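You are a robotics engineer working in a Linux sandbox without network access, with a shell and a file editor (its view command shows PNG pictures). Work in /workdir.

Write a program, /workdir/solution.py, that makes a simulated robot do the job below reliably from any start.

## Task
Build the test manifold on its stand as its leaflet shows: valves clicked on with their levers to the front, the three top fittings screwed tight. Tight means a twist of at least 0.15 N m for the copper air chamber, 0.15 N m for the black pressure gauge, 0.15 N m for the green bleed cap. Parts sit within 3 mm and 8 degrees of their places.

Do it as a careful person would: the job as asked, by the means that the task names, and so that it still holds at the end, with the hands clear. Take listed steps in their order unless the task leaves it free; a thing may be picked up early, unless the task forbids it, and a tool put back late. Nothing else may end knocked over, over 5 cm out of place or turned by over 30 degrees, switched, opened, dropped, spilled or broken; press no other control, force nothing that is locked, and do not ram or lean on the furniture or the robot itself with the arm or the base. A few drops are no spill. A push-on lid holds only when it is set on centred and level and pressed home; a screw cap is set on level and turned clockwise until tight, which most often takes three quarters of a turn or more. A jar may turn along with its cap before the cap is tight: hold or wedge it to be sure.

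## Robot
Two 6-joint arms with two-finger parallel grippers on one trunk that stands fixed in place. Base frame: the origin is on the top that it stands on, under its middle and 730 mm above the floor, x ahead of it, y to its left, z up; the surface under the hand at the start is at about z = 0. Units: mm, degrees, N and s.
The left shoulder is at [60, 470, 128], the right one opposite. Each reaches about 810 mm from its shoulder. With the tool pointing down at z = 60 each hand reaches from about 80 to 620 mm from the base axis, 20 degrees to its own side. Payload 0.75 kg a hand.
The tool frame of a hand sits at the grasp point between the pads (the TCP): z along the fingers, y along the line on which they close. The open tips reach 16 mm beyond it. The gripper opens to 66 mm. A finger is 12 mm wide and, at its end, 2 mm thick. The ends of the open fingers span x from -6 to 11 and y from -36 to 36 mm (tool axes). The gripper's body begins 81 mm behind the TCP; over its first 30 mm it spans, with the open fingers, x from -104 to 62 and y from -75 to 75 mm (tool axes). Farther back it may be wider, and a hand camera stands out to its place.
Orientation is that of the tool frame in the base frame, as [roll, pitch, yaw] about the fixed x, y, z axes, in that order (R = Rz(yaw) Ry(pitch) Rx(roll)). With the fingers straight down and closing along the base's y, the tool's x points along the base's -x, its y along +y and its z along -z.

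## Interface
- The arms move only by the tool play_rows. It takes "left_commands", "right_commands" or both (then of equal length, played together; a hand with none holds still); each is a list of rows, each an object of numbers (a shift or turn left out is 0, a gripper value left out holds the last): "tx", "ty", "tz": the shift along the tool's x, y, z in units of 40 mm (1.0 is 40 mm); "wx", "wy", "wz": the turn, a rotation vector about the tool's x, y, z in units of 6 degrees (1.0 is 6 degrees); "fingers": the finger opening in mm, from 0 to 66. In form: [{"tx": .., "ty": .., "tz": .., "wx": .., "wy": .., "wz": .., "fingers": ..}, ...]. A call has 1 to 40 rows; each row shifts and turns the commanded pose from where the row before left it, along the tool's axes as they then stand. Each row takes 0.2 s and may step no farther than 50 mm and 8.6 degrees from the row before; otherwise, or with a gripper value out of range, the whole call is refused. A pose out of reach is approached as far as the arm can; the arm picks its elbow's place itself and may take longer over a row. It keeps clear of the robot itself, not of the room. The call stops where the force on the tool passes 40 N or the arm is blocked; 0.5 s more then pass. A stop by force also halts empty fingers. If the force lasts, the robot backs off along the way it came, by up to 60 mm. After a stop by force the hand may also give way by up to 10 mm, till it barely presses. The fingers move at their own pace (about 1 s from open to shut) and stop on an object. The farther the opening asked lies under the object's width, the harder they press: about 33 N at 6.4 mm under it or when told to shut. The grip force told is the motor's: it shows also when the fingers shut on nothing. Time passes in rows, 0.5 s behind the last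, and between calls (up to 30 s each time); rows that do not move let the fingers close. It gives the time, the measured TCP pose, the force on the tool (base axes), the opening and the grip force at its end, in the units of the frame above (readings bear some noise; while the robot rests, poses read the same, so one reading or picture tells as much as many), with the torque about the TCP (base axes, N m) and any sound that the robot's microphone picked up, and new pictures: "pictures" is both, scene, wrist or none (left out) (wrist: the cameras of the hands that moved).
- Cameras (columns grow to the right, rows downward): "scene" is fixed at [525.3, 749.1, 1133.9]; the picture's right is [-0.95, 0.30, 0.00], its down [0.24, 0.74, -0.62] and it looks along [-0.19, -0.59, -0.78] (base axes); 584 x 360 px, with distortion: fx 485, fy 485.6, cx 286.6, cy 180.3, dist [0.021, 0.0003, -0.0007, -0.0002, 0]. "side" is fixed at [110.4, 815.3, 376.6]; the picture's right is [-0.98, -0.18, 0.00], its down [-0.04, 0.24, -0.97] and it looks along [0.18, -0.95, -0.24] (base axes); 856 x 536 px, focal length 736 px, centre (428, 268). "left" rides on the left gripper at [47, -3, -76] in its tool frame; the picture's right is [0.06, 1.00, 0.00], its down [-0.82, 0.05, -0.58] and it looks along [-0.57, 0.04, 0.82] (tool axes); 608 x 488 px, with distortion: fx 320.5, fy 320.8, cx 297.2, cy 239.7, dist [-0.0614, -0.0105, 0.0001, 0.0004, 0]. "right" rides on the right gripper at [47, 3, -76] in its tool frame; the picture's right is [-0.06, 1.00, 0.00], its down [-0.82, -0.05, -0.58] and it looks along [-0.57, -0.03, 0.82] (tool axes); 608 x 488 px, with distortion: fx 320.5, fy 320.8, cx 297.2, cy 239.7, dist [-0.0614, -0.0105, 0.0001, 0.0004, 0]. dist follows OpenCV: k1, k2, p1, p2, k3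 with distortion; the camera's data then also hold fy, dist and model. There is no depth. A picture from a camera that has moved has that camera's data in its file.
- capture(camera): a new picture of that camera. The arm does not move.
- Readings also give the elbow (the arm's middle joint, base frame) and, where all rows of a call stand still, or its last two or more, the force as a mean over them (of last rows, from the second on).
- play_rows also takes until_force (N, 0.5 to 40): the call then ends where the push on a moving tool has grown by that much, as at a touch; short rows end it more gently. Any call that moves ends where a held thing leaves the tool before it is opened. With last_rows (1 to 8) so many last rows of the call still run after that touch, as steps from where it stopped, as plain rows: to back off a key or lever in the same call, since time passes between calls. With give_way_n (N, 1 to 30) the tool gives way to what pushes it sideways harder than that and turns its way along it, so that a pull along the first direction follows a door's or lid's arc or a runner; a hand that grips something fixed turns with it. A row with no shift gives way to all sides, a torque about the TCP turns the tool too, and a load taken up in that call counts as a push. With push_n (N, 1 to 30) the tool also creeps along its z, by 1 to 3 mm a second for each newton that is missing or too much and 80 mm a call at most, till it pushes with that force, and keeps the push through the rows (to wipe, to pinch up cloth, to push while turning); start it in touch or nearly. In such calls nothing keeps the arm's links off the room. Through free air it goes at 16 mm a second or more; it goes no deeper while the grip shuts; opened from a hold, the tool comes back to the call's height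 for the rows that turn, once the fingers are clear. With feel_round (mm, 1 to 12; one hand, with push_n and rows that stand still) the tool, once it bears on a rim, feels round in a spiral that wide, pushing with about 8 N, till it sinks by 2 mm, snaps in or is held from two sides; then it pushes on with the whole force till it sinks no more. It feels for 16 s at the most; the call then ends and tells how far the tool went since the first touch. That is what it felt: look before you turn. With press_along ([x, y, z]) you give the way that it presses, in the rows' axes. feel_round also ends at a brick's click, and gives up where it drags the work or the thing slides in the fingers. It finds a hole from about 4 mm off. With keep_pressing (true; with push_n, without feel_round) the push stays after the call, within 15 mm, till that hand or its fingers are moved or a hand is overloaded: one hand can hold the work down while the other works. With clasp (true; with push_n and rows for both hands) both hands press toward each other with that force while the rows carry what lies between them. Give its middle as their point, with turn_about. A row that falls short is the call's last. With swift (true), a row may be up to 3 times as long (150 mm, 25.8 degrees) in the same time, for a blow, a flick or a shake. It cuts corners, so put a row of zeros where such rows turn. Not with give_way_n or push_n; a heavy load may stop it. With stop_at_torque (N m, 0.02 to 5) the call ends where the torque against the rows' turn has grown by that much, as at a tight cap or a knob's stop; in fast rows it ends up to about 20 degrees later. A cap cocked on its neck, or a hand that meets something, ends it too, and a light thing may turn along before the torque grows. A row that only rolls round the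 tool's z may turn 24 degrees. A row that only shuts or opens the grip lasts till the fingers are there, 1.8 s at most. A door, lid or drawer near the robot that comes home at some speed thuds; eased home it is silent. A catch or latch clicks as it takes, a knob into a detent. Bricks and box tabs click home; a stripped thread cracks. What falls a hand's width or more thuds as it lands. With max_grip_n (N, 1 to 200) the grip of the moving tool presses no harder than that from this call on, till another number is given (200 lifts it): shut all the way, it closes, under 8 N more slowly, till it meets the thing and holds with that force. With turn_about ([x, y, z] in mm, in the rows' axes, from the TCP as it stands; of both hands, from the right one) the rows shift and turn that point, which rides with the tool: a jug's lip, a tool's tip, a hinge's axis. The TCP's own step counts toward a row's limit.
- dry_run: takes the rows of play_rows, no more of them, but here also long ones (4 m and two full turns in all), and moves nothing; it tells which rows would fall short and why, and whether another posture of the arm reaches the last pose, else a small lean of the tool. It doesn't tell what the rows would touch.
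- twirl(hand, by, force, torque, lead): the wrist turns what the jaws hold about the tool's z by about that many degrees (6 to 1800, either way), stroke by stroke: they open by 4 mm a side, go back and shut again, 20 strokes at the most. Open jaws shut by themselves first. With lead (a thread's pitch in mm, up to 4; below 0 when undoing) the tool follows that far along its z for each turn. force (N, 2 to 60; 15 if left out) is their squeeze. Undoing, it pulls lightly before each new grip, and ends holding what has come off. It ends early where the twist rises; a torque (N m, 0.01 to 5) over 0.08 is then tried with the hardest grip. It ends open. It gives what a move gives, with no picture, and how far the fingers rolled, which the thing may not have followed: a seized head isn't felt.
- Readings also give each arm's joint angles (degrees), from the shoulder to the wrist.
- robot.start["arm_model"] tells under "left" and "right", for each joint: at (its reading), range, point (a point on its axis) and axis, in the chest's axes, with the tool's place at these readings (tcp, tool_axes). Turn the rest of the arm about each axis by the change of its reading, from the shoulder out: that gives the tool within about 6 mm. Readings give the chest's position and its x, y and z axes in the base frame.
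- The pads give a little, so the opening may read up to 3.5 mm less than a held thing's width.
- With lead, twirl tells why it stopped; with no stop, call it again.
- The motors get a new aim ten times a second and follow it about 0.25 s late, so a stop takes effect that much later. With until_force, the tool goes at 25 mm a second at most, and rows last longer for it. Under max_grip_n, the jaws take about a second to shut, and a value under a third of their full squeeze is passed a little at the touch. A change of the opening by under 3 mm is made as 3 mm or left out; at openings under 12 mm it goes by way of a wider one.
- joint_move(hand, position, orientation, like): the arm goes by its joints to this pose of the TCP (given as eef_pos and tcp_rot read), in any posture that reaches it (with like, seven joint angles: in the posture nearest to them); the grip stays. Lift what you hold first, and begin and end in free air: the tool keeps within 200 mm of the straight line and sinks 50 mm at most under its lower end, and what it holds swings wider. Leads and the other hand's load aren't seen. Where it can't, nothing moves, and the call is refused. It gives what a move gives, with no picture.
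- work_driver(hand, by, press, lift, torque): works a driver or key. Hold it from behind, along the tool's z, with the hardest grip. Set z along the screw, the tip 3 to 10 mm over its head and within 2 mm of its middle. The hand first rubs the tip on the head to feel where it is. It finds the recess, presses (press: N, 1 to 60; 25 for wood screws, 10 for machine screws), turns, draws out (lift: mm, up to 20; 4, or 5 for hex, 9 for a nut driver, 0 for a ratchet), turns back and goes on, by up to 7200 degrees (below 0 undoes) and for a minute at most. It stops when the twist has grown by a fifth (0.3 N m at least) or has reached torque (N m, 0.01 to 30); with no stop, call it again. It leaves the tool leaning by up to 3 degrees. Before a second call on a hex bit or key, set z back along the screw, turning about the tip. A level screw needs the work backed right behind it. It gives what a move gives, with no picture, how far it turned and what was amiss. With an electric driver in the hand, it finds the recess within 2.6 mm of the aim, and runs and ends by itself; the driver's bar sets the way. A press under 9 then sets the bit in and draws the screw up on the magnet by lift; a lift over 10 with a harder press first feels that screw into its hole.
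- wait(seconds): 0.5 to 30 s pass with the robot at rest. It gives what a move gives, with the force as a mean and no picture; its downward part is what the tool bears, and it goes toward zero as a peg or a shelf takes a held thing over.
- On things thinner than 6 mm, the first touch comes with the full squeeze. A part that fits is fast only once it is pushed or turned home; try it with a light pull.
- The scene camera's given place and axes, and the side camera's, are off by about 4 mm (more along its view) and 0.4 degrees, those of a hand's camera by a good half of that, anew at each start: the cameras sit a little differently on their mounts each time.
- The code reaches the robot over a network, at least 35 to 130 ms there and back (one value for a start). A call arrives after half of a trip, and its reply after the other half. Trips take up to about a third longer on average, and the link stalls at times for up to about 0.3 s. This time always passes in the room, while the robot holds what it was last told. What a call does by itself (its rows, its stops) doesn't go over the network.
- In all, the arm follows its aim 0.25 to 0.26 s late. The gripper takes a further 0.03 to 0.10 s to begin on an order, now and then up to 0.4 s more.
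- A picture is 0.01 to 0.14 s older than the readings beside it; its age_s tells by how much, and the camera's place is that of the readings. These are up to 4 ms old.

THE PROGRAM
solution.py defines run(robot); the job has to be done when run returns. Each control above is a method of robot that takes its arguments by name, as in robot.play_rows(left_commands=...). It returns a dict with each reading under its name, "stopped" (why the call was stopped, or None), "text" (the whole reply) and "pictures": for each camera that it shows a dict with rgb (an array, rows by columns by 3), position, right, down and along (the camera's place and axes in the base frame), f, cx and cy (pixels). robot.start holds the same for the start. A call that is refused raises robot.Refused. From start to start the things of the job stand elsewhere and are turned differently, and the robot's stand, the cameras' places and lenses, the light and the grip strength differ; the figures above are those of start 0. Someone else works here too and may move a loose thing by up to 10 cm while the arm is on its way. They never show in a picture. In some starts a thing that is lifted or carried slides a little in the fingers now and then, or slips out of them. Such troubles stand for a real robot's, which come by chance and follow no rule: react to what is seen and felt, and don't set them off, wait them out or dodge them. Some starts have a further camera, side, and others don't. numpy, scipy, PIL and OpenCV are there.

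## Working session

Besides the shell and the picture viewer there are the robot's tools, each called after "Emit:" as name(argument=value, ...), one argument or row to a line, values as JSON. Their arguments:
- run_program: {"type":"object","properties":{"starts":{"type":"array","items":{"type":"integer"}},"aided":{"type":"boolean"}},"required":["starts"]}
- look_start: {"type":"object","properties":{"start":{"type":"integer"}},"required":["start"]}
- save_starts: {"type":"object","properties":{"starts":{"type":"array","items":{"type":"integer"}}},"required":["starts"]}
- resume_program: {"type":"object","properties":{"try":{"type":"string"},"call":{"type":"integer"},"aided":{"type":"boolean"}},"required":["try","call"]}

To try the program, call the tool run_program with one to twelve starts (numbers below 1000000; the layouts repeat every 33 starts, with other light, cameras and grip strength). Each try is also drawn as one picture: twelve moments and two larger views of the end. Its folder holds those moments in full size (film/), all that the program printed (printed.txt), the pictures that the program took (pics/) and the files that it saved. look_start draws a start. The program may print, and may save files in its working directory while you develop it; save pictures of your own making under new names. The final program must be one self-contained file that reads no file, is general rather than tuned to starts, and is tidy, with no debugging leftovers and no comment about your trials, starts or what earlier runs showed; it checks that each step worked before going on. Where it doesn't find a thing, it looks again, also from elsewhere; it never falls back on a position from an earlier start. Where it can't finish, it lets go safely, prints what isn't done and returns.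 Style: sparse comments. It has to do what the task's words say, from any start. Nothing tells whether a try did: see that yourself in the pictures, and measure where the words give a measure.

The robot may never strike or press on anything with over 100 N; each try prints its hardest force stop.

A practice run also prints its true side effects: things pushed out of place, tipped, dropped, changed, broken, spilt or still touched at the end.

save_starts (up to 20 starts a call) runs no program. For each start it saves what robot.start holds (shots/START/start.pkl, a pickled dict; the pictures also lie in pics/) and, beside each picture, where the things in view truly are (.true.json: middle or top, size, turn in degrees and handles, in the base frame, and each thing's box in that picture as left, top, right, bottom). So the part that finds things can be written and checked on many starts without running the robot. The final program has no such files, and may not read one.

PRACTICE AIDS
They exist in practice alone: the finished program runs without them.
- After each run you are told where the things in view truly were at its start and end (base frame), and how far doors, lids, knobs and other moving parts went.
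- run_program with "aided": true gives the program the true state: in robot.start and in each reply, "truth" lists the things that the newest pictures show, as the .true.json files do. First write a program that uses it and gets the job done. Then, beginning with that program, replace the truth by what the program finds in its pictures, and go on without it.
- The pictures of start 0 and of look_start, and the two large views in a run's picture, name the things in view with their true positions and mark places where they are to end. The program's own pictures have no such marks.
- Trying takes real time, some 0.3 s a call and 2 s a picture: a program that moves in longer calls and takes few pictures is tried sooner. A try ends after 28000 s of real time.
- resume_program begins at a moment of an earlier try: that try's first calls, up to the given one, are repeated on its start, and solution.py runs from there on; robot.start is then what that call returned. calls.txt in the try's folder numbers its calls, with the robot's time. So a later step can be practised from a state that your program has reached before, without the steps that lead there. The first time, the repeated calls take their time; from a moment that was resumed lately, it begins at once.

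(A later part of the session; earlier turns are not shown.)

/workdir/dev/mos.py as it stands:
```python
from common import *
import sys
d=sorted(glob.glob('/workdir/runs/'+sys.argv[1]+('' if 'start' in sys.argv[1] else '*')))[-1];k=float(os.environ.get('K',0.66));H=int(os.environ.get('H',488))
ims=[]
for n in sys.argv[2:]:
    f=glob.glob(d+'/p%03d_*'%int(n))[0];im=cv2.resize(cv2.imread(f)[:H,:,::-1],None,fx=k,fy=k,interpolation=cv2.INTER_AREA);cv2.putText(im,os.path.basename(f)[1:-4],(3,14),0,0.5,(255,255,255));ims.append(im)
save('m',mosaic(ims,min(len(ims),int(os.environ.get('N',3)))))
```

```bash
cd /workdir; cat src/l_build.py src/m_job.py
```

```text
# ---------------------------------------------------------------- seating

PECKS = [(0, 0)] * 2 + [tuple(r * rz(a + 20 * r)[:2, 0]) for r, n in ((1.5, 5), (3.0, 9)) for a in turns(n)]
TIGHT, FREE_TWIST = 0.21, 0.07


class Seating:
    """A held part on its way down the line to its seat."""

    def __init__(self, hands, goal, variant):
        self.hands, self.world, self.goal, self.variant = hands, hands.world, goal, variant
        self.thing, self.arm = goal.thing, goal.thing.holder
        self.shift, self.trim = np.zeros(3), np.zeros(6)

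    def part_at(self, rise):
        return shifted(self.goal.pose @ self.variant, self.shift + rise * EZ)

    def tool_at(self, rise):
        return self.part_at(rise) @ inv(self.thing.local)

    def joints_at(self, rise):
        q = self.arm.joints_for(self.tool_at(rise))
        if q is None:
            raise Trouble('out of reach')
        return q

    @property
    def rise(self):
        return self.thing.pose[2, 3] - self.goal.pose[2, 3]

    def miss(self):
        """How far the part's lower end lies beside its line."""
        down = -self.variant[2, :3]
        foot = down * (self.thing.kind.shape.cloud @ down).max()
        return (apply(self.thing.pose, foot) - apply(self.part_at(0), foot))[:2]

    def look(self, slight=1.0):
        photo = self.hands.snap(self.arm)
        for thing in self.world.known():
            if thing is self.world.stand or (thing.seated and self.goal.entry):
                self.world.observe(photo, thing)
        return self.hands.see_load(self.thing, photo, slight)

    def hover(self):
        self.hands.park(self.arm.mate)
        height = self.goal.entry + HOVER
        self.hands.go(self.arm, self.joints_at(height + 12 * (self.arm.joints_for(self.tool_at(height + 12), 4) is not None)))

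    def push(self, force, ahead):
        """Presses straight down from where the part now is, and keeps the hand over the seat."""
        arm = self.arm
        here, q = self.joints_at(self.rise), self.joints_at(self.rise - ahead)
        lag = arm.friction * np.clip((q - here) / ahead / 0.03, -1, 1)
        aim = q + sag(arm.side, q) + lag + arm.strain(q, -force * EZ, self.part_at(self.rise)[:3, 3]) + self.trim
        arm.send([aim] * 3, step=5)
        self.hands.check(arm)
        self.trim += np.clip(0.5 * (self.joints_at(self.rise) - arm.q), -0.4, 0.4)
        trace('push', force, self.rise, self.miss(), self.thing.pose[:2, 2], arm.force)

    def peck(self):
        """Lowers the part lightly along its line; True if it has gone in."""
        entry, stuck = self.goal.entry, 0
        for _ in range(14):
            before = self.rise
            gentle = entry + 1 < before < entry + 5.5 and norm(self.miss()) > 1.0
            self.push(0, 0.7 if gentle else float(np.clip(before - entry - 3.5, 2.5, 6)))
            stuck = 0 if before - self.rise > 0.8 or gentle else stuck + 1
            if self.rise < entry - 3.5 or stuck >= (2 if self.rise < entry + 4 else 4):
                break
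        return self.rise < entry - 3.5

    def lift(self, height):
        self.arm.ease()
        self.hands.slide(self.arm, self.tool_at(self.goal.entry + height), 8)

    def enter(self):
        """Tries round the seat till the part is both felt and seen to go in."""
        goal = self.goal
        for k, offset in enumerate(PECKS):
            self.shift = np.r_[offset, 0]
            trace('peck', offset)
            self.lift(HOVER if k % 3 == 0 else 7)
            if k % 3 == 0 and not self.look() and not self.look():
                raise Trouble(f'the {self.thing.name} is not seen in the hand')
            if self.peck():
                self.lower(0, goal.entry - 11)
                self.look(1.5)
                trace('entered', self.rise, self.miss())
                if self.rise < goal.entry - 3 and norm(self.miss()) < 6:
                    return
        raise Trouble(f'the {self.thing.name} does not go in')

    def lower(self, most, depth=-4.0):
        """Feeds the part down its line, with more force only where it sticks."""
        force, stuck = 0, 0
        for _ in range(40):
            before = self.rise
            if before < depth or (self.goal.clicks and 'snap' in self.arm.sounds):
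                break
            self.push(force, float(np.clip(before - max(depth, 0), 2.0, 12)))
            stuck = stuck + 1 if before - self.rise < 1.0 else 0
            if stuck and force >= most and (most > 10 or stuck > 1):
                break
            force = min(most, force + 4 * bool(stuck))

    def release(self):
        """Lets go, backs off and sees where the part has come to rest."""
        arm, thing = self.arm, self.thing
        arm.ease()
        if thing.holder is arm:
            self.world.put_down(thing, spread(1.5, 3))
        arm.fingers(thing.width + 2 * SPARE)
        self.hands.retreat(arm, -arm.pose[:3, 2], BACK)
        return self.hands.snap(arm)


class Screwing:
    """Turns a fitting that sits on its nipple clockwise, stroke by stroke, till it is tight."""

    def __init__(self, seating, push):
        self.arm, self.goal, self.thing, self.push = seating.arm, seating.goal, seating.thing, push
        self.start, self.opening = seating.tool_at(seating.rise), self.thing.width + 2 * SPARE
        self.low, self.high = self.goal.sweep(Room(seating.world, self.arm, [self.thing]), self.start, self.opening, 5)
        self.sink = float(np.clip(seating.rise, 0, THREAD))
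        self.at, self.done = 0.0, 0.0
        seating.world.put_down(self.thing, spread(1, 2))

    def turn(self, to, holding=True, **options):
        arm, angles = self.arm, np.linspace(self.at, to, 2 + int(abs(to - self.at) / 8))[1:]
        sunk = np.minimum(self.sink, (self.done + holding * (angles - self.at)) * LEAD / 360)
        path = [arm.joints_for(shifted(self.goal.turned(self.start, a), -z * EZ)) for a, z in zip(angles, sunk)]
        if any(q is None for q in path):
            raise Trouble('out of reach')
        force = -self.push * holding * EZ
        aims = [aim + arm.strain(q, force, self.thing.pose[:3, 3]) for aim, q in zip(arm.aims_for(path), path)]
        arm.send(aims + aims[-1:] * 2, **options)
        if arm.stopped:
            to = float(np.interp(0, sorted(q[5] - arm.q[5] for q in path), sorted(angles)))
        self.at, self.done = to, self.done + holding * (to - self.at)
        trace('turn', holding, self.at, self.done, self.twist(), arm.torque, arm.force)

    def twist(self):
        axis = self.arm.pose[:3, 2]
        return float(self.arm.torque @ axis / axis[2] - FREE_TWIST / -axis[2])

    def regrip(self):
        arm = self.arm
        arm.fingers(self.opening)
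        self.turn(self.low, False)
        if arm.stopped:
            raise Trouble(f'the {arm.side} arm was stopped: {arm.stopped}')
        arm.fingers(0)
        if abs(arm.gap - self.thing.gap) > 5:
            raise Trouble(f'the {self.thing.name} is not on its nipple')

    def tighten(self):
        """Goes on in small steps; True once the twist is enough, or stays high while the fingers slip."""
        twists = []
        if self.high - self.at < 36:
            self.regrip()
        while len(twists) < 9 and self.at + 4 <= self.high:
            self.turn(self.at + 4)
            twists.append(self.twist())
            if len(twists) > 1 and np.mean(twists[-2:]) > TIGHT:
                return True
            if len(twists) > 3 and np.mean(twists[-3:]) < 0.06:
                return False
        return np.mean(twists[-4:]) > 0.13

    def run(self):
        if self.high - self.low < 36:
            raise Trouble(f'there is no room to turn the {self.thing.name}')
        for _ in range(90):
            if self.done > 5 * 360:
                break
            if self.high - self.at < 12:
                self.regrip()
            self.turn(self.high, stop_at_torque=0.1)
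            if (self.arm.stopped or self.twist() > 0.1) and self.tighten():
                return True
        return False

# ---------------------------------------------------------------- the job

# each hand's tool places for the first look round: x, y, z, yaw and tilt
SURVEY = {
    'right': [(310, -145, 260, 0, 0), (350, -250, 240, -60, 15), (150, -250, 240, 30, 15), (200, -100, 240, 120, 15),
              (330, -250, 230, 90, 0), (250, -350, 240, 150, 15), (350, -450, 240, 90, 15), (450, -450, 240, 60, 15),
              (250, -350, 240, 30, 15), (300, -400, 260, 0, 0)],
    'left': [(280, 0, 240, -75, -15), (250, 50, 240, 0, 15), (150, 150, 240, 0, 15), (300, 250, 240, -90, 15),
             (350, 200, 240, -150, 15), (380, 50, 230, -120, -15), (450, 350, 240, -60, 15), (330, 250, 260, 0, 0)],
}
# each step: the sort of part, its place along the stand and its height
STEPS = [('red', PITCH, 65), ('yellow', 0, 65), ('blue', -PITCH, 65),
         ('pipe', PITCH, 130), ('pipe', 0, 130), ('pipe', -PITCH, 130),
         ('sleeve', PITCH, 127), ('sleeve', -PITCH, 127), ('header', 0, 192),
         ('cap', -PITCH, 226.3), ('gauge', 0, 231.3), ('chamber', PITCH, 250.8)]
# each sort: how deep it goes onto its seat, the lean of the tool that it bears, and the most that it is pushed with
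SEATS = {'pipe': (20, 34, 8), 'sleeve': (80, 62, 4), 'header': (20, 28, 12),
         **dict.fromkeys(VALVES, (18.8, 28, 32)), **dict.fromkeys(FITTINGS, (11.7, 24, 4))}
TRIES = 8


def place_of(step):
    sort, y, z = step
    return frame(rz(180 if sort in VALVES else 90), (0, y, z))


class Job:
    def __init__(self, robot):
        self.world = World(robot)
        self.hands, self.placed, self.clicked = Hands(self.world), {}, set()
        self.mishaps = Trouble, robot.Refused, np.linalg.LinAlgError

    def attempt(self, action, *args):
        """Does one piece of work, with new tries after a mishap."""
        for _ in range(TRIES):
            try:
                return action(*args)
            except self.mishaps as mishap:
                last = mishap
                trace('TROUBLE', repr(mishap))
                self.recover()
        raise Trouble(str(last))

    def recover(self):
        for arm in sorted(self.world.arms.values(), key=lambda arm: self.hands.load(arm) is not None):
            with contextlib.suppress(*self.mishaps):
                self.hands.withdraw(arm)

    def survey(self):
        world, photos = self.world, []
        for side, stops in SURVEY.items():
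            arm = world.arms[side]
            for x, y, z, yaw, tilt in stops:
                with contextlib.suppress(Trouble):
                    self.hands.go(arm, arm.joints_for(frame(rz(yaw) @ ry(tilt) @ DOWN, (x, y, z))), 66)
                    photos.append(self.hands.snap(arm))
        world.calibrate(photos)
        world.chart(photos)
        world.find_lost(photos)
        trace('survey', photos)

    def goal(self, step, thing):
        entry, lean, _ = SEATS[thing.sort]
        if thing.sort in FITTINGS and STEPS[8] in self.placed:
            return Goal(thing, self.placed[STEPS[8]], inv(place_of(STEPS[8])) @ place_of(step), thing.symmetries, entry, lean)
        return Goal(thing, self.world.stand, place_of(step), thing.symmetries, entry, lean)

    def ghosts(self, steps):
        """The parts of these steps, as they will stand."""
        return [(self.world.kinds[step[0]].shape, self.world.stand.pose @ place_of(step)) for step in steps]

    def loose(self):
        return [thing for thing in self.world.known() if thing is not self.world.stand and not thing.seated]

    def distance(self, thing, steps):
        return clearance(self.ghosts(steps), apply(thing.pose, thing.kind.skin), limit=200.0)

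    def free_spot(self, thing):
        """A goal on the bare table, well away from everything."""
        world, kind = self.world, thing.free_kind
        ways = (kind.rests[:, None] @ thing.symmetries).reshape(-1, 4, 4)
        rest = ways[(ways[:, 2, :3] @ thing.pose[2, :3] - ways[:, 2, 3] / 100).argmax()]
        inside = ndimage.distance_transform_edt(world.table.sure) * CELL > kind.shape.radius + 25
        spots = GRID[::3, ::3][inside[::3, ::3]]
        poses = np.array([frame(rz(yaw), spot) for spot in spots for yaw in turns(4, 180)])
        X = apply(rest, kind.skin[::1 + len(kind.skin) // 40]) @ poses[:, :3, :3].transpose(0, 2, 1) + poses[:, None, :3, 3]
        reach = np.linalg.norm(poses[:, :2, 3] - SHOULDER['right'][:2], axis=1)
        score = clearance(Room(world, world.right, [thing], []).solids, X, limit=55.0) \
            + 0.4 * clearance(self.ghosts(STEPS), X, limit=130.0) - np.maximum(np.abs(reach - 360) - 160, 0) \
            - 0.02 * np.linalg.norm(poses[:, :3, 3] - thing.pose[:3, 3], axis=1) - 0.05 * np.maximum(poses[:, 0, 3] - 330, 0)
        spot = shifted(poses[(score + RNG.uniform(0, 4, len(score))).argmax()], rest[2, 3] * EZ)
        variants = np.concatenate([frame(rz(yaw) @ rest[:3, :3]) @ thing.symmetries for yaw in (0, 180)])
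        trace('spot', thing.name, spot[:3, 3], score.max())
        return Goal(thing, world.stand, inv(world.stand.pose) @ spot, variants)

    def put_aside(self, thing):
        self.locate([thing])
        goal = self.free_spot(thing)
        seating = Seating(self.hands, goal, self.hands.fetch(goal))
        seating.hover()
        seating.look()
        seating.lower(0)
        if not self.hands.sight(seating.release(), thing):
            self.hands.confirm(thing)

    def make_room(self):
        """Moves the parts that are in the manifold's way, or that it would fence in."""
        for thing in sorted(self.loose(), key=lambda thing: -thing.pose[2, 3]):
            if thing.local is None or thing.sort in VALVES or self.distance(thing, STEPS) > 110:
                continue
            k = max(k for k, step in enumerate(STEPS) if step[0] == thing.sort)
            costs = (Planner(self.world, thing, self.goal(STEPS[k], thing), more=self.ghosts(STEPS[:n])).pick()[0] for n in (k, 0))
            if self.distance(thing, STEPS) < 12 or next(costs) > min(next(costs) + 0.9, 9):
                with contextlib.suppress(Trouble):
                    self.attempt(self.put_aside, thing)

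    def locate(self, things):
        """Searches till one of these parts has a known place; other lost ones are sought only near by."""
        for thing in self.world.lost():
            if thing.local is None and thing.last_seen is not None:
                self.hands.search(thing, 1)
        if all(thing.local is None for thing in things):
            self.hands.search(things[0])
        if all(thing.local is None for thing in things):
            raise Trouble(f'no {things[0].sort} is to be found')

    def choose(self, step):
        things = [thing for thing in self.world.things.values() if thing.sort == step[0] and not thing.seated]
        self.locate(things)
        for thing in self.loose():
            if thing.holder is not None and thing not in things:
                self.put_aside(thing)
        known = [thing for thing in things if thing.local is not None]
        chosen = min(known, key=lambda thing: (thing.holder is None, self.distance(thing, [step])))
        for thing in self.loose():
            if thing is not chosen and self.distance(thing, [step]) < 8:
                self.put_aside(thing)
        return chosen

    def in_place(self, goal):
        beside, above, turn = goal.error()
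        trace('error', goal.thing.name, beside, above, turn)
        return beside < 3.5 and abs(above) < 4.5 and turn < (4.5 if goal.clicks else 6)

    def inspect(self, step, thing, photo):
        """Sees that a part is where it belongs, and from then on takes it to be there."""
        world, goal = self.world, self.goal(step, thing)
        for other in self.placed.values():
            world.observe(photo, other)
        if not (self.hands.sight(photo, thing) and self.in_place(goal)):
            self.hands.confirm(thing, 25)
            if not self.in_place(goal):
                raise Trouble(f'the {thing.name} is not in its place')
        world.put_on_stand(thing, world.stand.pose @ place_of(step), spread(0.6, 0.6, 0.3, 0.4, 0.4, 0.6))
        thing.seated, self.placed[step] = True, thing

    def install(self, step):
        hands, thing = self.hands, self.choose(step)
        goal = self.goal(step, thing)
        beside, above, turn = goal.error()
        begun = thing.holder is None and beside < 4.5 and -5 < above < goal.entry - 3 and turn < 25
        if begun and not (goal.clicks or goal.threaded) and self.in_place(goal):
            return self.inspect(step, thing, hands.view(thing.pose[:3, 3], [], 190, 25))
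        try:
            seating = Seating(hands, goal, hands.take_in_place(goal) if begun else hands.fetch(goal))
        except Cramped:
            others = [other for other in self.loose() if other is not thing]
            near = [other for other in others if norm(other.pose[:3, 3] - thing.pose[:3, 3]) < 60 + other.kind.shape.radius]
            if thing.holder is not None or near:
                self.put_aside(thing if thing.holder is not None else near[RNG.integers(len(near))])
            raise
        seating.arm.sounds = ''
        if not begun:
            self.clicked.discard(thing)
            seating.hover()
            trace('checkpoint', 'hover')
            seating.enter()
        seating.lower(4 if thing in self.clicked else SEATS[thing.sort][2], -9 if goal.clicks else -4)
        if 'snap' in seating.arm.sounds:
            self.clicked.add(thing)
        fast = Screwing(seating, 6 if begun else 3).run() if goal.threaded else thing in self.clicked or not goal.clicks
        photo = seating.release()
        if not fast and not begun:
            hands.sight(photo, thing)
            raise Trouble(f'the {thing.name} is not fast')
        self.inspect(step, thing, photo)

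    def review(self):
        """Looks over what is built, and takes back the steps that have come undone."""
        world, sights = self.world, []
        middle = apply(world.stand.pose, (0, 0, 0.6 * max(step[2] for step in self.placed)))
        photos = [self.hands.view(middle, sights, 260, 20) for _ in range(2)]
        for thing in self.placed.values():
            world.loosen(thing, spread(1.5, 1.5))
        seen = {thing: [] for thing in self.placed.values()}
        for photo in photos:
            world.recall(photo)
            world.observe(photo, world.stand)
            for thing in seen:
                seen[thing].append(world.observe(photo, thing, [NUDGED]))
            trace('photo', photo, 'review')
        for step, thing in list(self.placed.items()):
            goal = Goal(thing, world.stand, place_of(step), thing.symmetries)
            if (False in seen[thing] and True not in seen[thing]) or not self.in_place(goal):
                thing.seated = False
                del self.placed[step]
                with contextlib.suppress(Trouble):
                    self.inspect(step, thing, self.hands.view(thing.pose[:3, 3], [], 190, 20))

    def left_to_do(self):
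        steps = [step for step in STEPS if step not in self.placed]
        valves = [self.world.things[step[0]] for step in steps if step[0] in VALVES]
        first = [thing.sort for thing in valves if thing.local is not None and self.distance(thing, STEPS) < 40]
        return sorted(steps, key=lambda step: step[0] not in first)

    def build(self):
        self.make_room()
        for _ in range(2 * len(STEPS)):
            if not self.left_to_do():
                break
            self.hands.barred.clear()
            self.attempt(self.install, self.left_to_do()[0])
            trace('checkpoint', 'step%d' % len(self.placed))
            if len(self.placed) in (8, len(STEPS)):
                self.attempt(self.review)

    def leave(self):
        for thing in self.loose():
            if thing.holder is not None:
                with contextlib.suppress(Trouble):
                    self.attempt(self.put_aside, thing)
        for arm in self.world.arms.values():
            with contextlib.suppress(Trouble):
                self.attempt(self.hands.park, arm)


def run(robot):
    job = Job(robot)
    try:
        job.survey()
        job.build()
    except job.mishaps as mishap:
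        print('Stopped:', mishap)
    job.leave()
    for sort, y, _ in job.left_to_do():
        print(f'Not done: {sort} at {y:.0f} mm along the stand')
```

```bash
cd /workdir; ls runs | tail -5; grep -E '^(TROUBLE|CRASH|STOPPED|END|lost|checkpoint s)|pick|spot|error|onward' runs/027_start4/log.txt | cut -c1-200
```

```text
024_start4
025_start4
026_start4
027_start0
027_start4
lost [] stand [ 359.1 -192.7]
checkpoint survey 36 66.3 real 124 cpu 60
  pick red 0.35 right (13.3, 25, -15, 0, 14)
  onward 0.24 None [-1.71 -0.14 34.29] [-0.22 -0.08 -0.97]
  error red 0.04 1.95 1.24
checkpoint step1 77 158.8 real 223 cpu 74
  pick yellow 1.11 left (13.3, -25, 75, 0, 7)
  onward 1.08 (13.3, 25, 0, 0, 14) [ -2.24   6.44 -25.21] [ 0.33 -0.9  -0.29]
  onward 0.0 None [-1.31 -0.5  33.47] [-0.    0.01 -1.  ]
  error yellow 0.94 1.76 1.03
checkpoint step2 135 267.3 real 362 cpu 81
  pick blue 1.53 right (13.3, 25, 30, 0, 1)
  onward 1.24 None [ 3.99  1.2  29.81] [-0.46 -0.18 -0.87]
  error blue 1.31 1.67 2.18
checkpoint step3 175 335.6 real 445 cpu 84
  pick pipe 1 1.03 right (7.6, 33, -30, 0)
TROUBLE Trouble('the right hand met something') call 182 ['install', 'fetch', 'take', 'settle']
  pick pipe 1 1.03 right (7.6, 33, -30, 0)
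  onward 0.71 None [-0.93 -0.36 41.3 ] [ 0.48  0.   -0.88]
  error pipe 1 0.69 0.54 0.99
checkpoint step4 212 404.1 real 515 cpu 91
  pick pipe 2 1.17 right (7.6, 10, -30, 0)
  onward 0.73 None [-1.7  -0.29 17.18] [ 0.48 -0.   -0.88]
  error pipe 2 1.28 0.21 0.35
checkpoint step5 286 514.6 real 645 cpu 96
  pick pipe 3 1.64 left (7.6, 33, -15, 0)
  onward 1.59 (7.6, -33, 180, 0) [ 1.61  0.02 40.37] [ 0.23 -0.01 -0.97]
TROUBLE Trouble('the pipe 3 has slid in the fingers') call 304 ['install', 'fetch', 'hand_over']
  onward 1.59 (7.6, -33, 180, 0) [ 0.34 -0.39 41.77] [ 0.24 -0.03 -0.97]
  onward 0.18 None [  0.38  -0.03 -38.52] [0.25 0.03 0.97]
  error pipe 3 1.08 1.65 0.9
checkpoint step6 351 647.9 real 813 cpu 108
  pick sleeve 1 1.92 right (16.8, 15, -120, 0)
  onward 0.65 None [ -0.27 -25.28  -0.16] [0.01 0.73 0.68]
TROUBLE Trouble('the sleeve 1 is not where it was') call 393 ['install', 'inspect', 'confirm']
  pick sleeve 1 1.58 right (16.8, -15, 45, 0)
  onward 0.73 None [ 8.79  0.94 -8.83] [-0.77 -0.03 -0.64]
  error sleeve 1 0.89 -0.61 0.98
checkpoint step7 434 813.9 real 1013 cpu 120
  pick sleeve 2 0.0 right (16.8, -15, 180, 0)
  onward 0.0 None [  2.39  -0.2  -29.47] [0.02 0.   1.  ]
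  error sleeve 2 0.77 -2.5 0.24
checkpoint step8 472 878.8 real 1094 cpu 124
  error red 0.12 0.02 1.39
  error yellow 0.29 -0.07 1.23
  error blue 0.2 -0.18 0.63
  error pipe 1 3.0 0.74 1.03
  error pipe 2 0.77 0.25 0.71
  error pipe 3 0.23 -0.22 0.52
  error sleeve 1 0.7 0.15 0.27
  error sleeve 2 0.82 -0.14 0.2
  pick header 0.0 right (12.8, 0, -90, 0, 0)
  onward 0.0 None [ 1.9  -0.25  8.12] [ 0.02 -0.   -1.  ]
  error header 1.69 2.45 1.57
checkpoint step9 509 944.7 real 1188 cpu 129
  pick cap 0.68 right (15.1, 10, 15, 0)
  onward 0.57 None [ 3.33 -0.35 17.64] [-0.27  0.01 -0.96]
TROUBLE Trouble('the cap does not go in') call 654 ['install', 'enter']
  onward 0.43 None [ 3.99 -0.47 21.54] [-0.22  0.01 -0.98]
  error cap 0.84 -0.13 2.05
checkpoint step10 743 1318.2 real 1753 cpu 137
  pick gauge 3.25 right (24.7, 9.5, 180, 0)
  onward 2.47 (24.7, 9.5, -90, 0) [-1.63 -0.24  0.6 ] [ 0.01 -0.    1.  ]
  onward 1.34 (24.7, 9.5, 0, 0) [-8.06 -0.14 11.67] [ 1.   -0.   -0.01]
  onward 0.15 None [ 2.13 -0.13 17.74] [ 0.01 -0.   -1.  ]
  error gauge 0.42 0.12 0.78
checkpoint step11 831 1527.5 real 2096 cpu 144
  pick chamber 3.56 right (13.1, 16, -60, 0)
  onward 3.15 (13.1, -6, 90, 0) [-5.67 -0.19 21.14] [ 0.88 -0.   -0.48]
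  onward 1.6 (13.1, 16, 0, 0) [ 7.1  -0.16 -8.66] [-1.    0.   -0.01]
  onward 0.39 None [ 1.3   0.14 22.69] [ 0. -0. -1.]
  error chamber 0.68 6.14 0.1
  error chamber 4.36 2.4 0.7
TROUBLE Trouble('the chamber is not in its place') call 936 ['install', 'inspect']
TROUBLE Trouble('the right hand met something') call 944 ['install', 'take_in_place', 'take', 'settle']
  error chamber 1.08 1.09 0.43
checkpoint step12 962 1810.1 real 2551 cpu 157
  error red 0.28 -0.04 1.15
  error yellow 0.16 -0.17 0.49
  error blue 0.29 0.1 0.89
  error pipe 1 3.09 0.72 1.01
  error pipe 2 0.06 0.24 0.52
  error pipe 3 0.12 -0.31 0.5
  error sleeve 1 0.48 -0.08 0.31
  error sleeve 2 0.89 -0.12 0.33
  error header 0.6 0.1 0.22
  error cap 0.13 -0.71 1.31
  error gauge 0.31 -0.03 0.12
  error chamber 0.39 0.02 0.4
END [] calls 967 real 2563 cpu 158
```

```bash
cd /workdir; grep -n 'turn ' runs/027_start4/log.txt | awk '{$1=$1};1' | cut -c1-130 | head -150
```

```text
555: turn True 230 230.0 -0.02 [ 0.12 -0.01 0.07] [1.53 0.61 2.02]
556: turn False -110 230.0 -0.1 [-0.06 0.03 -0.04] [2.14 2.2 1.35]
557: turn True 230 570.0 -0.05 [0.03 0.08 0.04] [1.82 0.66 3.41]
558: turn False -110 570.0 -0.11 [-0.05 0.02 -0.05] [1.66 1.62 1.74]
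559: turn True 230 910.0 -0.03 [0.12 0.07 0.07] [2.12 1.03 2.48]
560: turn False -110 910.0 -0.12 [-0.03 0.04 -0.05] [1.94 1.78 1.53]
562: turn True 44.04 1064.04 -0.25 [-0.01 -0.14 -0.15] [-0.4 -0.3 -0.6]
563: turn True 48.04 1068.04 0.15 [-0.01 0.06 0.21] [-2.95 -2.76 4.36]
564: turn True 52.04 1072.04 0.12 [-0.05 -0.01 0.2 ] [-2.86 -2.72 4.92]
565: turn True 56.04 1076.04 0.1 [-0.03 -0.1 0.19] [-2. -1.46 1.91]
566: turn True 60.04 1080.04 0.21 [-0.09 0. 0.3 ] [2.56 1.05 6.06]
567: turn True 64.04 1084.04 0.21 [-0.09 0.05 0.3 ] [2.45 1.06 6.01]
605: turn True 160 160.0 0.01 [ 0.1 -0.01 0.08] [-0.87 -1.44 1.83]
606: turn False -180 160.0 -0.14 [ 0.09 -0.04 -0.07] [-2.48 -1.86 -2. ]
607: turn True 160 500.0 -0.02 [-0.09 0.08 0.05] [-0.59 -0.58 1.31]
608: turn False -180 500.0 -0.09 [-0.01 0.02 -0.02] [-1.27 -1.44 -0.85]
609: turn True 160 840.0 0.01 [-0.02 -0.02 0.08] [-1.42 -1.45 0.29]
610: turn False -180 840.0 -0.09 [ 0.05 -0.02 -0.02] [-2.09 -2.08 -1.49]
612: turn True 47.14 1067.14 -0.35 [-0.13 0.05 -0.28] [1.4 2.5 4. ]
613: turn True 51.14 1071.14 0.02 [ 0.28 -0.02 0.09] [-2.12 -1.81 0.48]
614: turn True 55.14 1075.14 0.1 [ 0.1 -0.01 0.17] [-0.2 0.19 1.51]
615: turn True 59.14 1079.14 0.23 [-0.01 -0.03 0.3 ] [1.26 1.13 0.55]
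616: turn True 63.14 1083.14 0.27 [ 0.07 -0.11 0.34] [ 0.39 0.97 -2.48]
665: turn True 230 230.0 0.0 [ 0.13 -0.13 0.07] [ 0.66 -0.62 0.43]
666: turn False -110 230.0 -0.16 [-0.07 0.01 -0.09] [3.68 4.22 2.62]
667: turn True 230 570.0 -0.06 [0.15 0.01 0.02] [3.76 3.07 3.43]
668: turn False -110 570.0 -0.14 [-0.04 0.01 -0.07] [3.37 4.4 2.61]
669: turn True 230 910.0 -0.02 [0.2 0.03 0.06] [1.48 1.2 0.3 ]
670: turn False -110 910.0 -0.1 [-0.02 0.01 -0.03] [3.67 4.24 2.61]
672: turn True 45.67 1065.67 -0.19 [ 0.02 0.22 -0.13] [2.4 4.2 6.2]
673: turn True 49.67 1069.67 0.11 [-0.19 -0.13 0.2 ] [4.47 4.52 6.17]
674: turn True 53.67 1073.67 0.17 [-0.04 0.05 0.24] [-2.55 -3.28 0.37]
675: turn True 57.67 1077.67 0.19 [-0.14 -0.16 0.27] [-0.25 -1.22 -0.14]
676: turn True 61.67 1081.67 0.21 [-0.17 -0.14 0.3 ] [4.72 3.19 5.19]
677: turn True 65.67 1085.67 0.27 [-0.27 -0.09 0.36] [4.39 2.88 5.14]
692: turn True 7.5 7.5 -0.23 [-0.14 0.11 -0.16] [0.5 2.1 0.1]
693: turn True 11.5 11.5 0.26 [ 0.01 -0.01 0.33] [-2.37 -2.71 5.51]
694: turn True 15.5 15.5 0.25 [-0.04 -0.02 0.32] [-2.32 -3.07 5.65]
```

```bash
cd /workdir; L=runs/027_start4/log.txt; n=$(grep -n 'pick cap' $L | head -1 | cut -d: -f1); sed -n "$n,$((n+60))p" $L | cut -c1-200; echo ...; sed -n '520,556p' $L | cut -c1-200
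```

```text
  pick cap 0.68 right (15.1, 10, 15, 0)
  photo 73 sight call 511 stand 0.57/78/0.7 cap 1.00/56/0.9
  grip cap 30.2 28.4 33.2
  photo 74 load call 521 cap 1.00/51/0.9
  onward 0.57 None [ 3.33 -0.35 17.64] [-0.27  0.01 -0.96]
checkpoint hover 522 977.1 real 1222 cpu 132
  peck (0, 0)
  photo 75 load call 525 header 0.69/68/1.2 cap 1.00/47/3.1
  push 0 21.8 [-0.8  -0.18] [-0.  0.] [2.59 2.28 1.29]
  push 0 16.47 [-0.24  0.57] [-0.01  0.  ] [2.62 1.96 1.37]
  push 0 14.12 [-0.78 -0.04] [-0.  0.] [3.11 2.15 1.32]
  push 0 12.75 [-1.48  1.21] [ 0. -0.] [2.12 2.25 1.17]
  push 0 12.76 [-1.01  0.2 ] [ 0. -0.] [0.71 0.89 0.29]
  push 0 12.8 [0.15 0.17] [-0. -0.] [1.79 1.79 0.9 ]
  push 0 11.4 [0.46 0.07] [-0. -0.] [2.57 1.92 1.39]
  push 0 11.46 [ 0.63 -0.72] [-0. -0.] [1.92 1.75 0.84]
  push 0 11.36 [ 0.28 -0.86] [-0.  0.] [1.4  1.38 0.71]
  peck (0, 0)
  push 0 17.35 [ 0.13 -0.13] [-0.  0.] [-0.83 -0.58 -1.13]
  push 0 17.54 [ 0.23 -0.03] [-0.  0.] [-0.81 -0.41 -1.24]
  push 0 17.23 [-0.4   0.96] [ 0.   -0.01] [-0.6  -0.67 -1.2 ]
  push 0 17.46 [-0.16  0.92] [ 0. -0.] [-0.74 -0.46 -0.82]
  peck (np.float64(1.299038105676658), np.float64(0.7499999999999999))
  push 0 18.2 [-0.21  0.34] [-0. -0.] [-0.57 -0.47 -0.91]
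  push 0 18.2 [-0.11  0.34] [-0. -0.] [-0.75 -0.18 -0.62]
  push 0 18.56 [-0.3  -1.08] [-0.01  0.  ] [-1.36 -0.7  -1.41]
  push 0 19.47 [-0.27 -0.87] [-0.  0.] [-2.86 -1.84 -2.23]
  peck (np.float64(-0.311867536226639), np.float64(1.4672214011007085))
  photo 76 load call 549 header 0.72/57/0.8 cap 0.99/49/0.6
  push 0 24.36 [ 0.83 -0.07] [-0. -0.] [-1.3  -0.68 -0.99]
  push 0 23.94 [1.31 0.73] [-0.01 -0.  ] [0.75 0.56 1.16]
  push 0 23.05 [1.11 0.36] [-0. -0.] [0.82 0.7  0.75]
  push 0 21.47 [ 0.37 -0.04] [0. 0.] [1.43 0.81 1.05]
  push 0 19.48 [0.39 0.05] [0. 0.] [1.15 1.33 1.33]
  push 0 19.28 [0.39 0.05] [0. 0.] [1.39 1.01 1.22]
  push 0 19.18 [ 0.25 -0.08] [0. 0.] [0.73 0.83 0.64]
  push 0 16.45 [0.69 0.59] [ 0. -0.] [2.33 1.78 1.17]
  push 0 14.46 [0.56 0.45] [0. 0.] [2.59 2.42 1.09]
  push 0 11.94 [0.44 0.58] [ 0. -0.] [2.19 1.89 1.23]
  push 0 9.96 [-0.52 -0.34] [ 0. -0.] [2.43 2.02 2.08]
  push 0 9.85 [-0.37 -0.21] [ 0. -0.] [2.   1.28 2.46]
  push 0 9.6 [ 0.59 -0.24] [-0. -0.] [1.94 1.04 0.88]
  peck (np.float64(-1.4917828430524098), np.float64(0.1567926949014806))
  push 0 15.61 [-0.45 -1.02] [-0. -0.] [3.   2.33 1.28]
  push 0 15.61 [-0.7  -1.15] [-0.  0.] [2.21 1.68 1.2 ]
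  push 0 15.44 [-0.46  0.47] [-0.   -0.01] [2.31 2.11 0.96]
  push 0 12.94 [-0.33  0.57] [-0.   -0.01] [2.63 2.24 1.04]
  push 0 10.54 [-0.1   0.66] [-0.   -0.01] [2.32 2.3  1.32]
  push 0 10.22 [-0.49  0.47] [-0.   -0.01] [1.55 1.67 1.07]
  push 0 10.12 [-0.39  0.57] [-0.   -0.01] [1.35 1.01 1.56]
  peck (np.float64(-0.6101049646137001), np.float64(-1.3703181864639014))
  push 0 17.26 [0.61 0.78] [-0. -0.] [2.17 2.41 0.96]
  push 0 17.06 [0.42 0.58] [-0. -0.] [2.44 2.66 1.55]
  push 0 16.96 [0.42 0.48] [-0. -0.] [2.44 2.29 1.24]
  push 0 16.47 [-0.07  0.07] [-0. -0.] [2.44 2.03 1.39]
  push 0 16.47 [-0.37 -1.43] [-0.  0.] [1.39 1.71 0.68]
  peck (np.float64(1.1147172382160915), np.float64(-1.0036959095382871))
  photo 77 load call 581 header 0.77/65/0.8 cap 1.00/49/0.3
  push 0 26.68 [0.05 0.67] [-0.01 -0.01] [1.03 1.05 1.07]
  push 0 26.7 [-0.87 -0.06] [-0.01 -0.  ] [-0.67 -0.67 -0.51]
  push 0 26.6 [-0.77 -0.17] [-0.01 -0.  ] [-0.73 -0.74 -0.84]
...
  push 0 17.37 [-0.4  -0.11] [-0. -0.] [1.75 0.85 0.93]
  push 0 17.37 [-0.5  -0.11] [-0. -0.] [2.   1.26 1.26]
  push 0 17.11 [-1.07  0.6 ] [ 0. -0.] [1.1  0.82 0.17]
  push 0 17.21 [-1.07  0.5 ] [ 0. -0.] [ 0.21 -0.05 -0.56]
  push 0 17.09 [-0.44  0.96] [-0.   -0.01] [1.57 1.44 0.93]
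  push 0 17.04 [-0.15 -0.05] [-0. -0.] [-0.08  0.17 -0.65]
  push 0 17.02 [0.31 0.41] [-0. -0.] [0.24 0.42 0.23]
  push 0 16.92 [0.41 0.41] [-0. -0.] [1.45 0.66 0.63]
  push 0 16.62 [-0.12  0.5 ] [-0. -0.] [1.16 1.34 0.84]
  push 0 16.52 [-0.12  0.39] [-0. -0.] [0.61 1.23 0.7 ]
  peck (np.float64(-0.311867536226639), np.float64(1.4672214011007085))
  photo 83 load call 693 stand 0.53/140/0.4 header 0.81/143/1.0 cap 0.96/47/0.3
  push 0 22.38 [-0.18 -1.96] [0.01 0.  ] [2.59 2.01 1.07]
  push 0 19.69 [ 0.12 -1.48] [0. 0.] [2.56 1.48 1.55]
  push 0 18.46 [ 0.4  -0.83] [ 0. -0.] [2.38 1.64 1.32]
  push 0 18.36 [ 0.13 -0.83] [ 0. -0.] [2.32 1.02 1.44]
  push 0 18.06 [ 0.31 -0.33] [ 0. -0.] [1.61 0.79 0.78]
  push 0 18.06 [ 0.21 -0.33] [ 0. -0.] [0.91 0.56 0.05]
  push 0 17.96 [ 0.05 -0.33] [ 0. -0.] [1.07 0.51 0.13]
  peck (np.float64(-1.4917828430524098), np.float64(0.1567926949014806))
  push 0 17.73 [-0.04  0.67] [ 0. -0.] [1.61 1.37 0.63]
  push 0 17.73 [-0.14  0.67] [ 0. -0.] [1.37 0.88 0.37]
  push 0 17.63 [-0.24  0.67] [ 0. -0.] [1.83 1.54 1.07]
  push 0 17.53 [-0.34  0.57] [ 0. -0.] [2.07 1.1  0.87]
  push 0 14.08 [-0.7  -0.17] [ 0. -0.] [3.39 2.37 1.58]
  push 0 11.67 [0.15 0.38] [ 0. -0.] [2.69 2.04 1.25]
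  push 0 9.27 [0.66 0.56] [ 0. -0.] [2.61 1.68 1.73]
  push 0 7.29 [-0.6   0.07] [ 0.01 -0.  ] [2.57 1.56 1.06]
  push 0 5.17 [0.9  0.08] [-0. -0.] [2.66 1.09 6.02]
  push 0 5.18 [ 0.67 -0.32] [-0.01 -0.  ] [2.64 1.3  6.52]
  push 0 5.09 [ 0.64 -0.21] [-0.01 -0.  ] [2.82 1.8  6.22]
  photo 84 load call 714 header 0.78/155/1.6 cap 1.00/47/0.2
  entered 4.94 [ 0.72 -0.  ]
  push 0 5.12 [-1.24 -0.72] [-0.   -0.01] [1.1  0.27 6.06]
  push 4 5.11 [-1.06 -1.25] [ 0. -0.] [ 0.03 -0.73  6.91]
  turn True 230 230.0 -0.02 [ 0.12 -0.01  0.07] [1.53 0.61 2.02]
  turn False -110 230.0 -0.1 [-0.06  0.03 -0.04] [2.14 2.2  1.35]
```

```bash
cd /workdir; L=runs/027_start4/log.txt; n=$(grep -n 'pick sleeve 1' $L | head -1 | cut -d: -f1); sed -n "$n,$((n+62))p" $L | cut -c1-220
```

```text
  pick sleeve 1 1.92 right (16.8, 15, -120, 0)
  photo 46 sight call 353 stand 0.48/62/0.7 sleeve1 0.79/77/0.7
  grip sleeve 1 33.6 26.2 4.8
  photo 47 load call 359 sleeve1* 0.47/104/3.7
  onward 0.65 None [ -0.27 -25.28  -0.16] [0.01 0.73 0.68]
checkpoint hover 360 672.9 real 842 cpu 111
  peck (0, 0)
  photo 48 load call 363 pipe1 0.00/11/0.0 pipe2 0.85/62/1.9 pipe3 0.98/29/1.2 red 0.24/97/0.7 yellow 0.84/70/3.0 blue 0.92/139/0.8 sleeve1 0.48/91/0.8
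  push 0 91.43 [-3.68 -0.98] [-0. -0.] [-2.   -4.66 -1.32]
  push 0 87.48 [-2.6  -0.24] [-0. -0.] [-2.01 -4.61 -1.45]
  push 0 86.03 [-2.11  0.31] [-0.   -0.01] [-1.74 -3.85 -0.97]
  push 0 84.73 [ 0.52 -0.36] [-0.   -0.01] [-2.09 -4.29 -1.04]
  push 0 84.53 [1.34 1.03] [0. 0.] [-0.06  0.29  0.42]
  push 0 83.43 [1.24 0.82] [0. 0.] [1.23 3.29 0.8 ]
  push 0 81.09 [ 0.32 -0.25] [-0. -0.] [1.1  2.48 0.73]
  push 0 77.82 [ 0.35 -0.47] [ 0. -0.] [1.39 3.52 1.24]
  push 0 73.06 [ 0.52 -0.37] [ 0. -0.] [1.4  3.45 0.61]
  push 0 67.15 [ 0.68 -0.63] [ 0. -0.] [0.98 4.21 2.87]
  photo 49 load call 374 pipe1 0.00/5/0.0 pipe2 0.97/49/1.2 pipe3 0.93/11/0.1 red 0.25/90/0.8 yellow 0.59/120/1.5 blue 0.90/142/0.6 sleeve1* 0.32/74/1.4
  entered 67.17 [ 0.57 -0.67]
  push 0 55.85 [ 0.92 -0.37] [0.01 0.  ] [0.89 3.03 4.02]
  push 0 45.08 [-1.34 -0.18] [0.   0.01] [0.5  0.89 0.96]
  push 0 34.08 [-0.78  0.94] [-0.  0.] [-0.06  0.22  0.78]
  push 0 24.7 [-0.7   0.95] [-0.    0.01] [0.25 0.8  0.83]
  push 0 14.91 [-0.78  0.71] [-0.  0.] [-0.39  1.53  1.54]
  push 0 2.05 [-0.94  0.48] [-0. -0.] [-0.88 -0.08  1.56]
  push 0 0.15 [-0.3  1. ] [-0.  0.] [-0.4   0.97  1.77]
  push 0 -0.65 [-0.15  1.05] [0. 0.] [-0.6   2.01  1.9 ]
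  push 4 -9.04 [-1.85  0.24] [-0.01 -0.  ] [-0.21  0.12  0.95]
  photo 50 sight call 387 red 0.93/47/1.3 yellow 0.94/147/2.9 blue 0.91/40/0.2 pipe1 1.00/12/0.8 stand 0.70/215/1.2 sleeve1 0.09/67/0.7
  photo 51 sight call 390 stand 0.70/175/0.9 sleeve1 0.12/63/0.6
  photo 52 sight call 393 stand 0.78/244/1.2 sleeve1 0.01/64/0.2
TROUBLE Trouble('the sleeve 1 is not where it was') call 393 ['install', 'inspect', 'confirm']
checkpoint trouble 393 726.7 real 911 cpu 113
  best sleeve 1 0.79/0.80 [368.74 -46.72  17.06] [-0.83  0.55  0.03]
  photo 53 search call 401 stand 0.68/189/1.1 stand 0.83/187/1.3 stand 0.53/157/1.2 sleeve1 0.77/59/0.5 sleeve1 0.77/43/0.5 sleeve1 0.84/53/0.4
  photo 54 search call 401
  photo 55 search call 401
  pick sleeve 1 1.58 right (16.8, -15, 45, 0)
  photo 56 sight call 403 stand 0.56/140/0.8 sleeve1 0.69/71/0.7
  grip sleeve 1 33.6 26.5 3.8
  photo 57 load call 412 sleeve1* 0.52/78/1.4
  onward 0.73 None [ 8.79  0.94 -8.83] [-0.77 -0.03 -0.64]
checkpoint hover 413 781.9 real 963 cpu 118
  peck (0, 0)
  photo 58 load call 416 stand 0.72/103/0.7 pipe1 0.61/2/0.0 pipe2 0.91/61/1.2 pipe3 0.94/54/0.7 red 0.92/87/1.5 blue 0.88/114/0.7 sleeve1 0.46/78/1.0
  push 0 87.12 [0.61 0.79] [0. 0.] [1.41 3.43 0.79]
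  push 0 80.56 [0.51 0.85] [0. 0.] [1.43 2.96 1.33]
  push 0 70.76 [ 0.7  -0.38] [0. 0.] [1.55 3.22 0.91]
  push 0 65.55 [ 0.3  -0.68] [0. 0.] [1.1  2.03 0.54]
  photo 59 load call 421 stand 0.69/127/0.4 pipe2 0.89/71/0.5 pipe3 0.95/34/0.3 red 0.94/88/1.3 blue 0.88/124/0.8 sleeve1* 0.37/104/1.5
  entered 65.63 [ 0.49 -0.83]
  push 0 54.48 [0.55 0.46] [-0.01 -0.01] [0.35 0.62 1.7 ]
  push 0 44.8 [0.43 0.49] [-0.01 -0.01] [0.84 0.48 1.47]
  push 0 34.5 [-0.33 -0.41] [-0.   -0.01] [0.63 0.64 1.27]
  push 0 22.51 [-0.19  0.28] [0. 0.] [ 0.65 -1.06  0.98]
  push 0 11.97 [-0.48 -0.48] [0. 0.] [0.67 0.45 1.11]
  push 0 1.53 [-0.27  0.03] [0. 0.] [0.67 0.03 1.11]
  push 0 1.03 [-0.22  0.6 ] [-0. -0.] [1.14 0.31 1.52]
  push 4 -3.83 [-0.82 -0.69] [0. 0.] [ 0.3  -1.83  3.71]
  push 4 -4.34 [-0.69 -0.45] [-0.  0.] [-0.18 -1.29  6.41]
  photo 60 sight call 434 red 0.96/76/1.4 yellow 0.91/153/2.2 blue 0.91/132/1.4 pipe1 0.71/13/0.6 pipe2 1.00/17/0.2 stand 0.86/203/1.5 sleeve1 0.75/68/2.5
  error sleeve 1 0.89 -0.61 0.98
```

```bash
cd /workdir/dev; H=400 K=0.8 N=3 python mos.py 027_start4 46 47 48 49 50 57 58 59 60
```

```text
(no output)
```

View /workdir/dev/v/m.png

```text
The path /workdir/dev/v/m.png does not exist. Please provide a valid path.
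```

```bash
cd /workdir/dev; cat mos.py; cat common.py | head -30; ls /workdir/v | head
```

```text
from common import *
import sys
d=sorted(glob.glob('/workdir/runs/'+sys.argv[1]+('' if 'start' in sys.argv[1] else '*')))[-1];k=float(os.environ.get('K',0.66));H=int(os.environ.get('H',488))
ims=[]
for n in sys.argv[2:]:
    f=glob.glob(d+'/p%03d_*'%int(n))[0];im=cv2.resize(cv2.imread(f)[:H,:,::-1],None,fx=k,fy=k,interpolation=cv2.INTER_AREA);cv2.putText(im,os.path.basename(f)[1:-4],(3,14),0,0.5,(255,255,255));ims.append(im)
save('m',mosaic(ims,min(len(ims),int(os.environ.get('N',3)))))
import pickle, json, numpy as np, cv2, glob, os
def load(s):
    return pickle.load(open(f'/workdir/shots/{s}/start.pkl','rb'))
def truth(s):
    T={}
    out=[]
    for f in sorted(glob.glob(f'/workdir/shots/{s}/pics/*.true.json')):
        for t in json.load(open(f))['things']:
            k=(t['name'],tuple(t['centre']))
            if k not in T:
                T[k]=t; out.append(t)
    return out
def save(name,rgb):
    cv2.imwrite('/workdir/v/'+name+'.png',cv2.cvtColor(np.ascontiguousarray(rgb),cv2.COLOR_RGB2BGR))
def up(rgb,k):
    return cv2.resize(rgb,None,fx=k,fy=k,interpolation=cv2.INTER_CUBIC)
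def mosaic(ims,n):
    h=max(i.shape[0] for i in ims); w=max(i.shape[1] for i in ims)
    r=(len(ims)+n-1)//n
    M=np.zeros((h*r,w*n,3),np.uint8)
    for k,i in enumerate(ims):
        M[k//n*h:k//n*h+i.shape[0],k%n*w:k%n*w+i.shape[1]]=i
    return M
from scipy.spatial.transform import Rotation as Rot
np.set_printoptions(suppress=True,precision=2,linewidth=200)
def camK(p):
    K=np.array([[p['f'],0,p['cx']],[0,p.get('fy',p['f']),p['cy']],[0,0,1.]])
    return K,np.array(p.get('dist',np.zeros(5)),float)
def camT(p):
    return np.array([p['right'],p['down'],p['along']],float).T,np.array(p['position'],float)
a.png
b.png
m.png
m0.png
m1.png
m2.png
```

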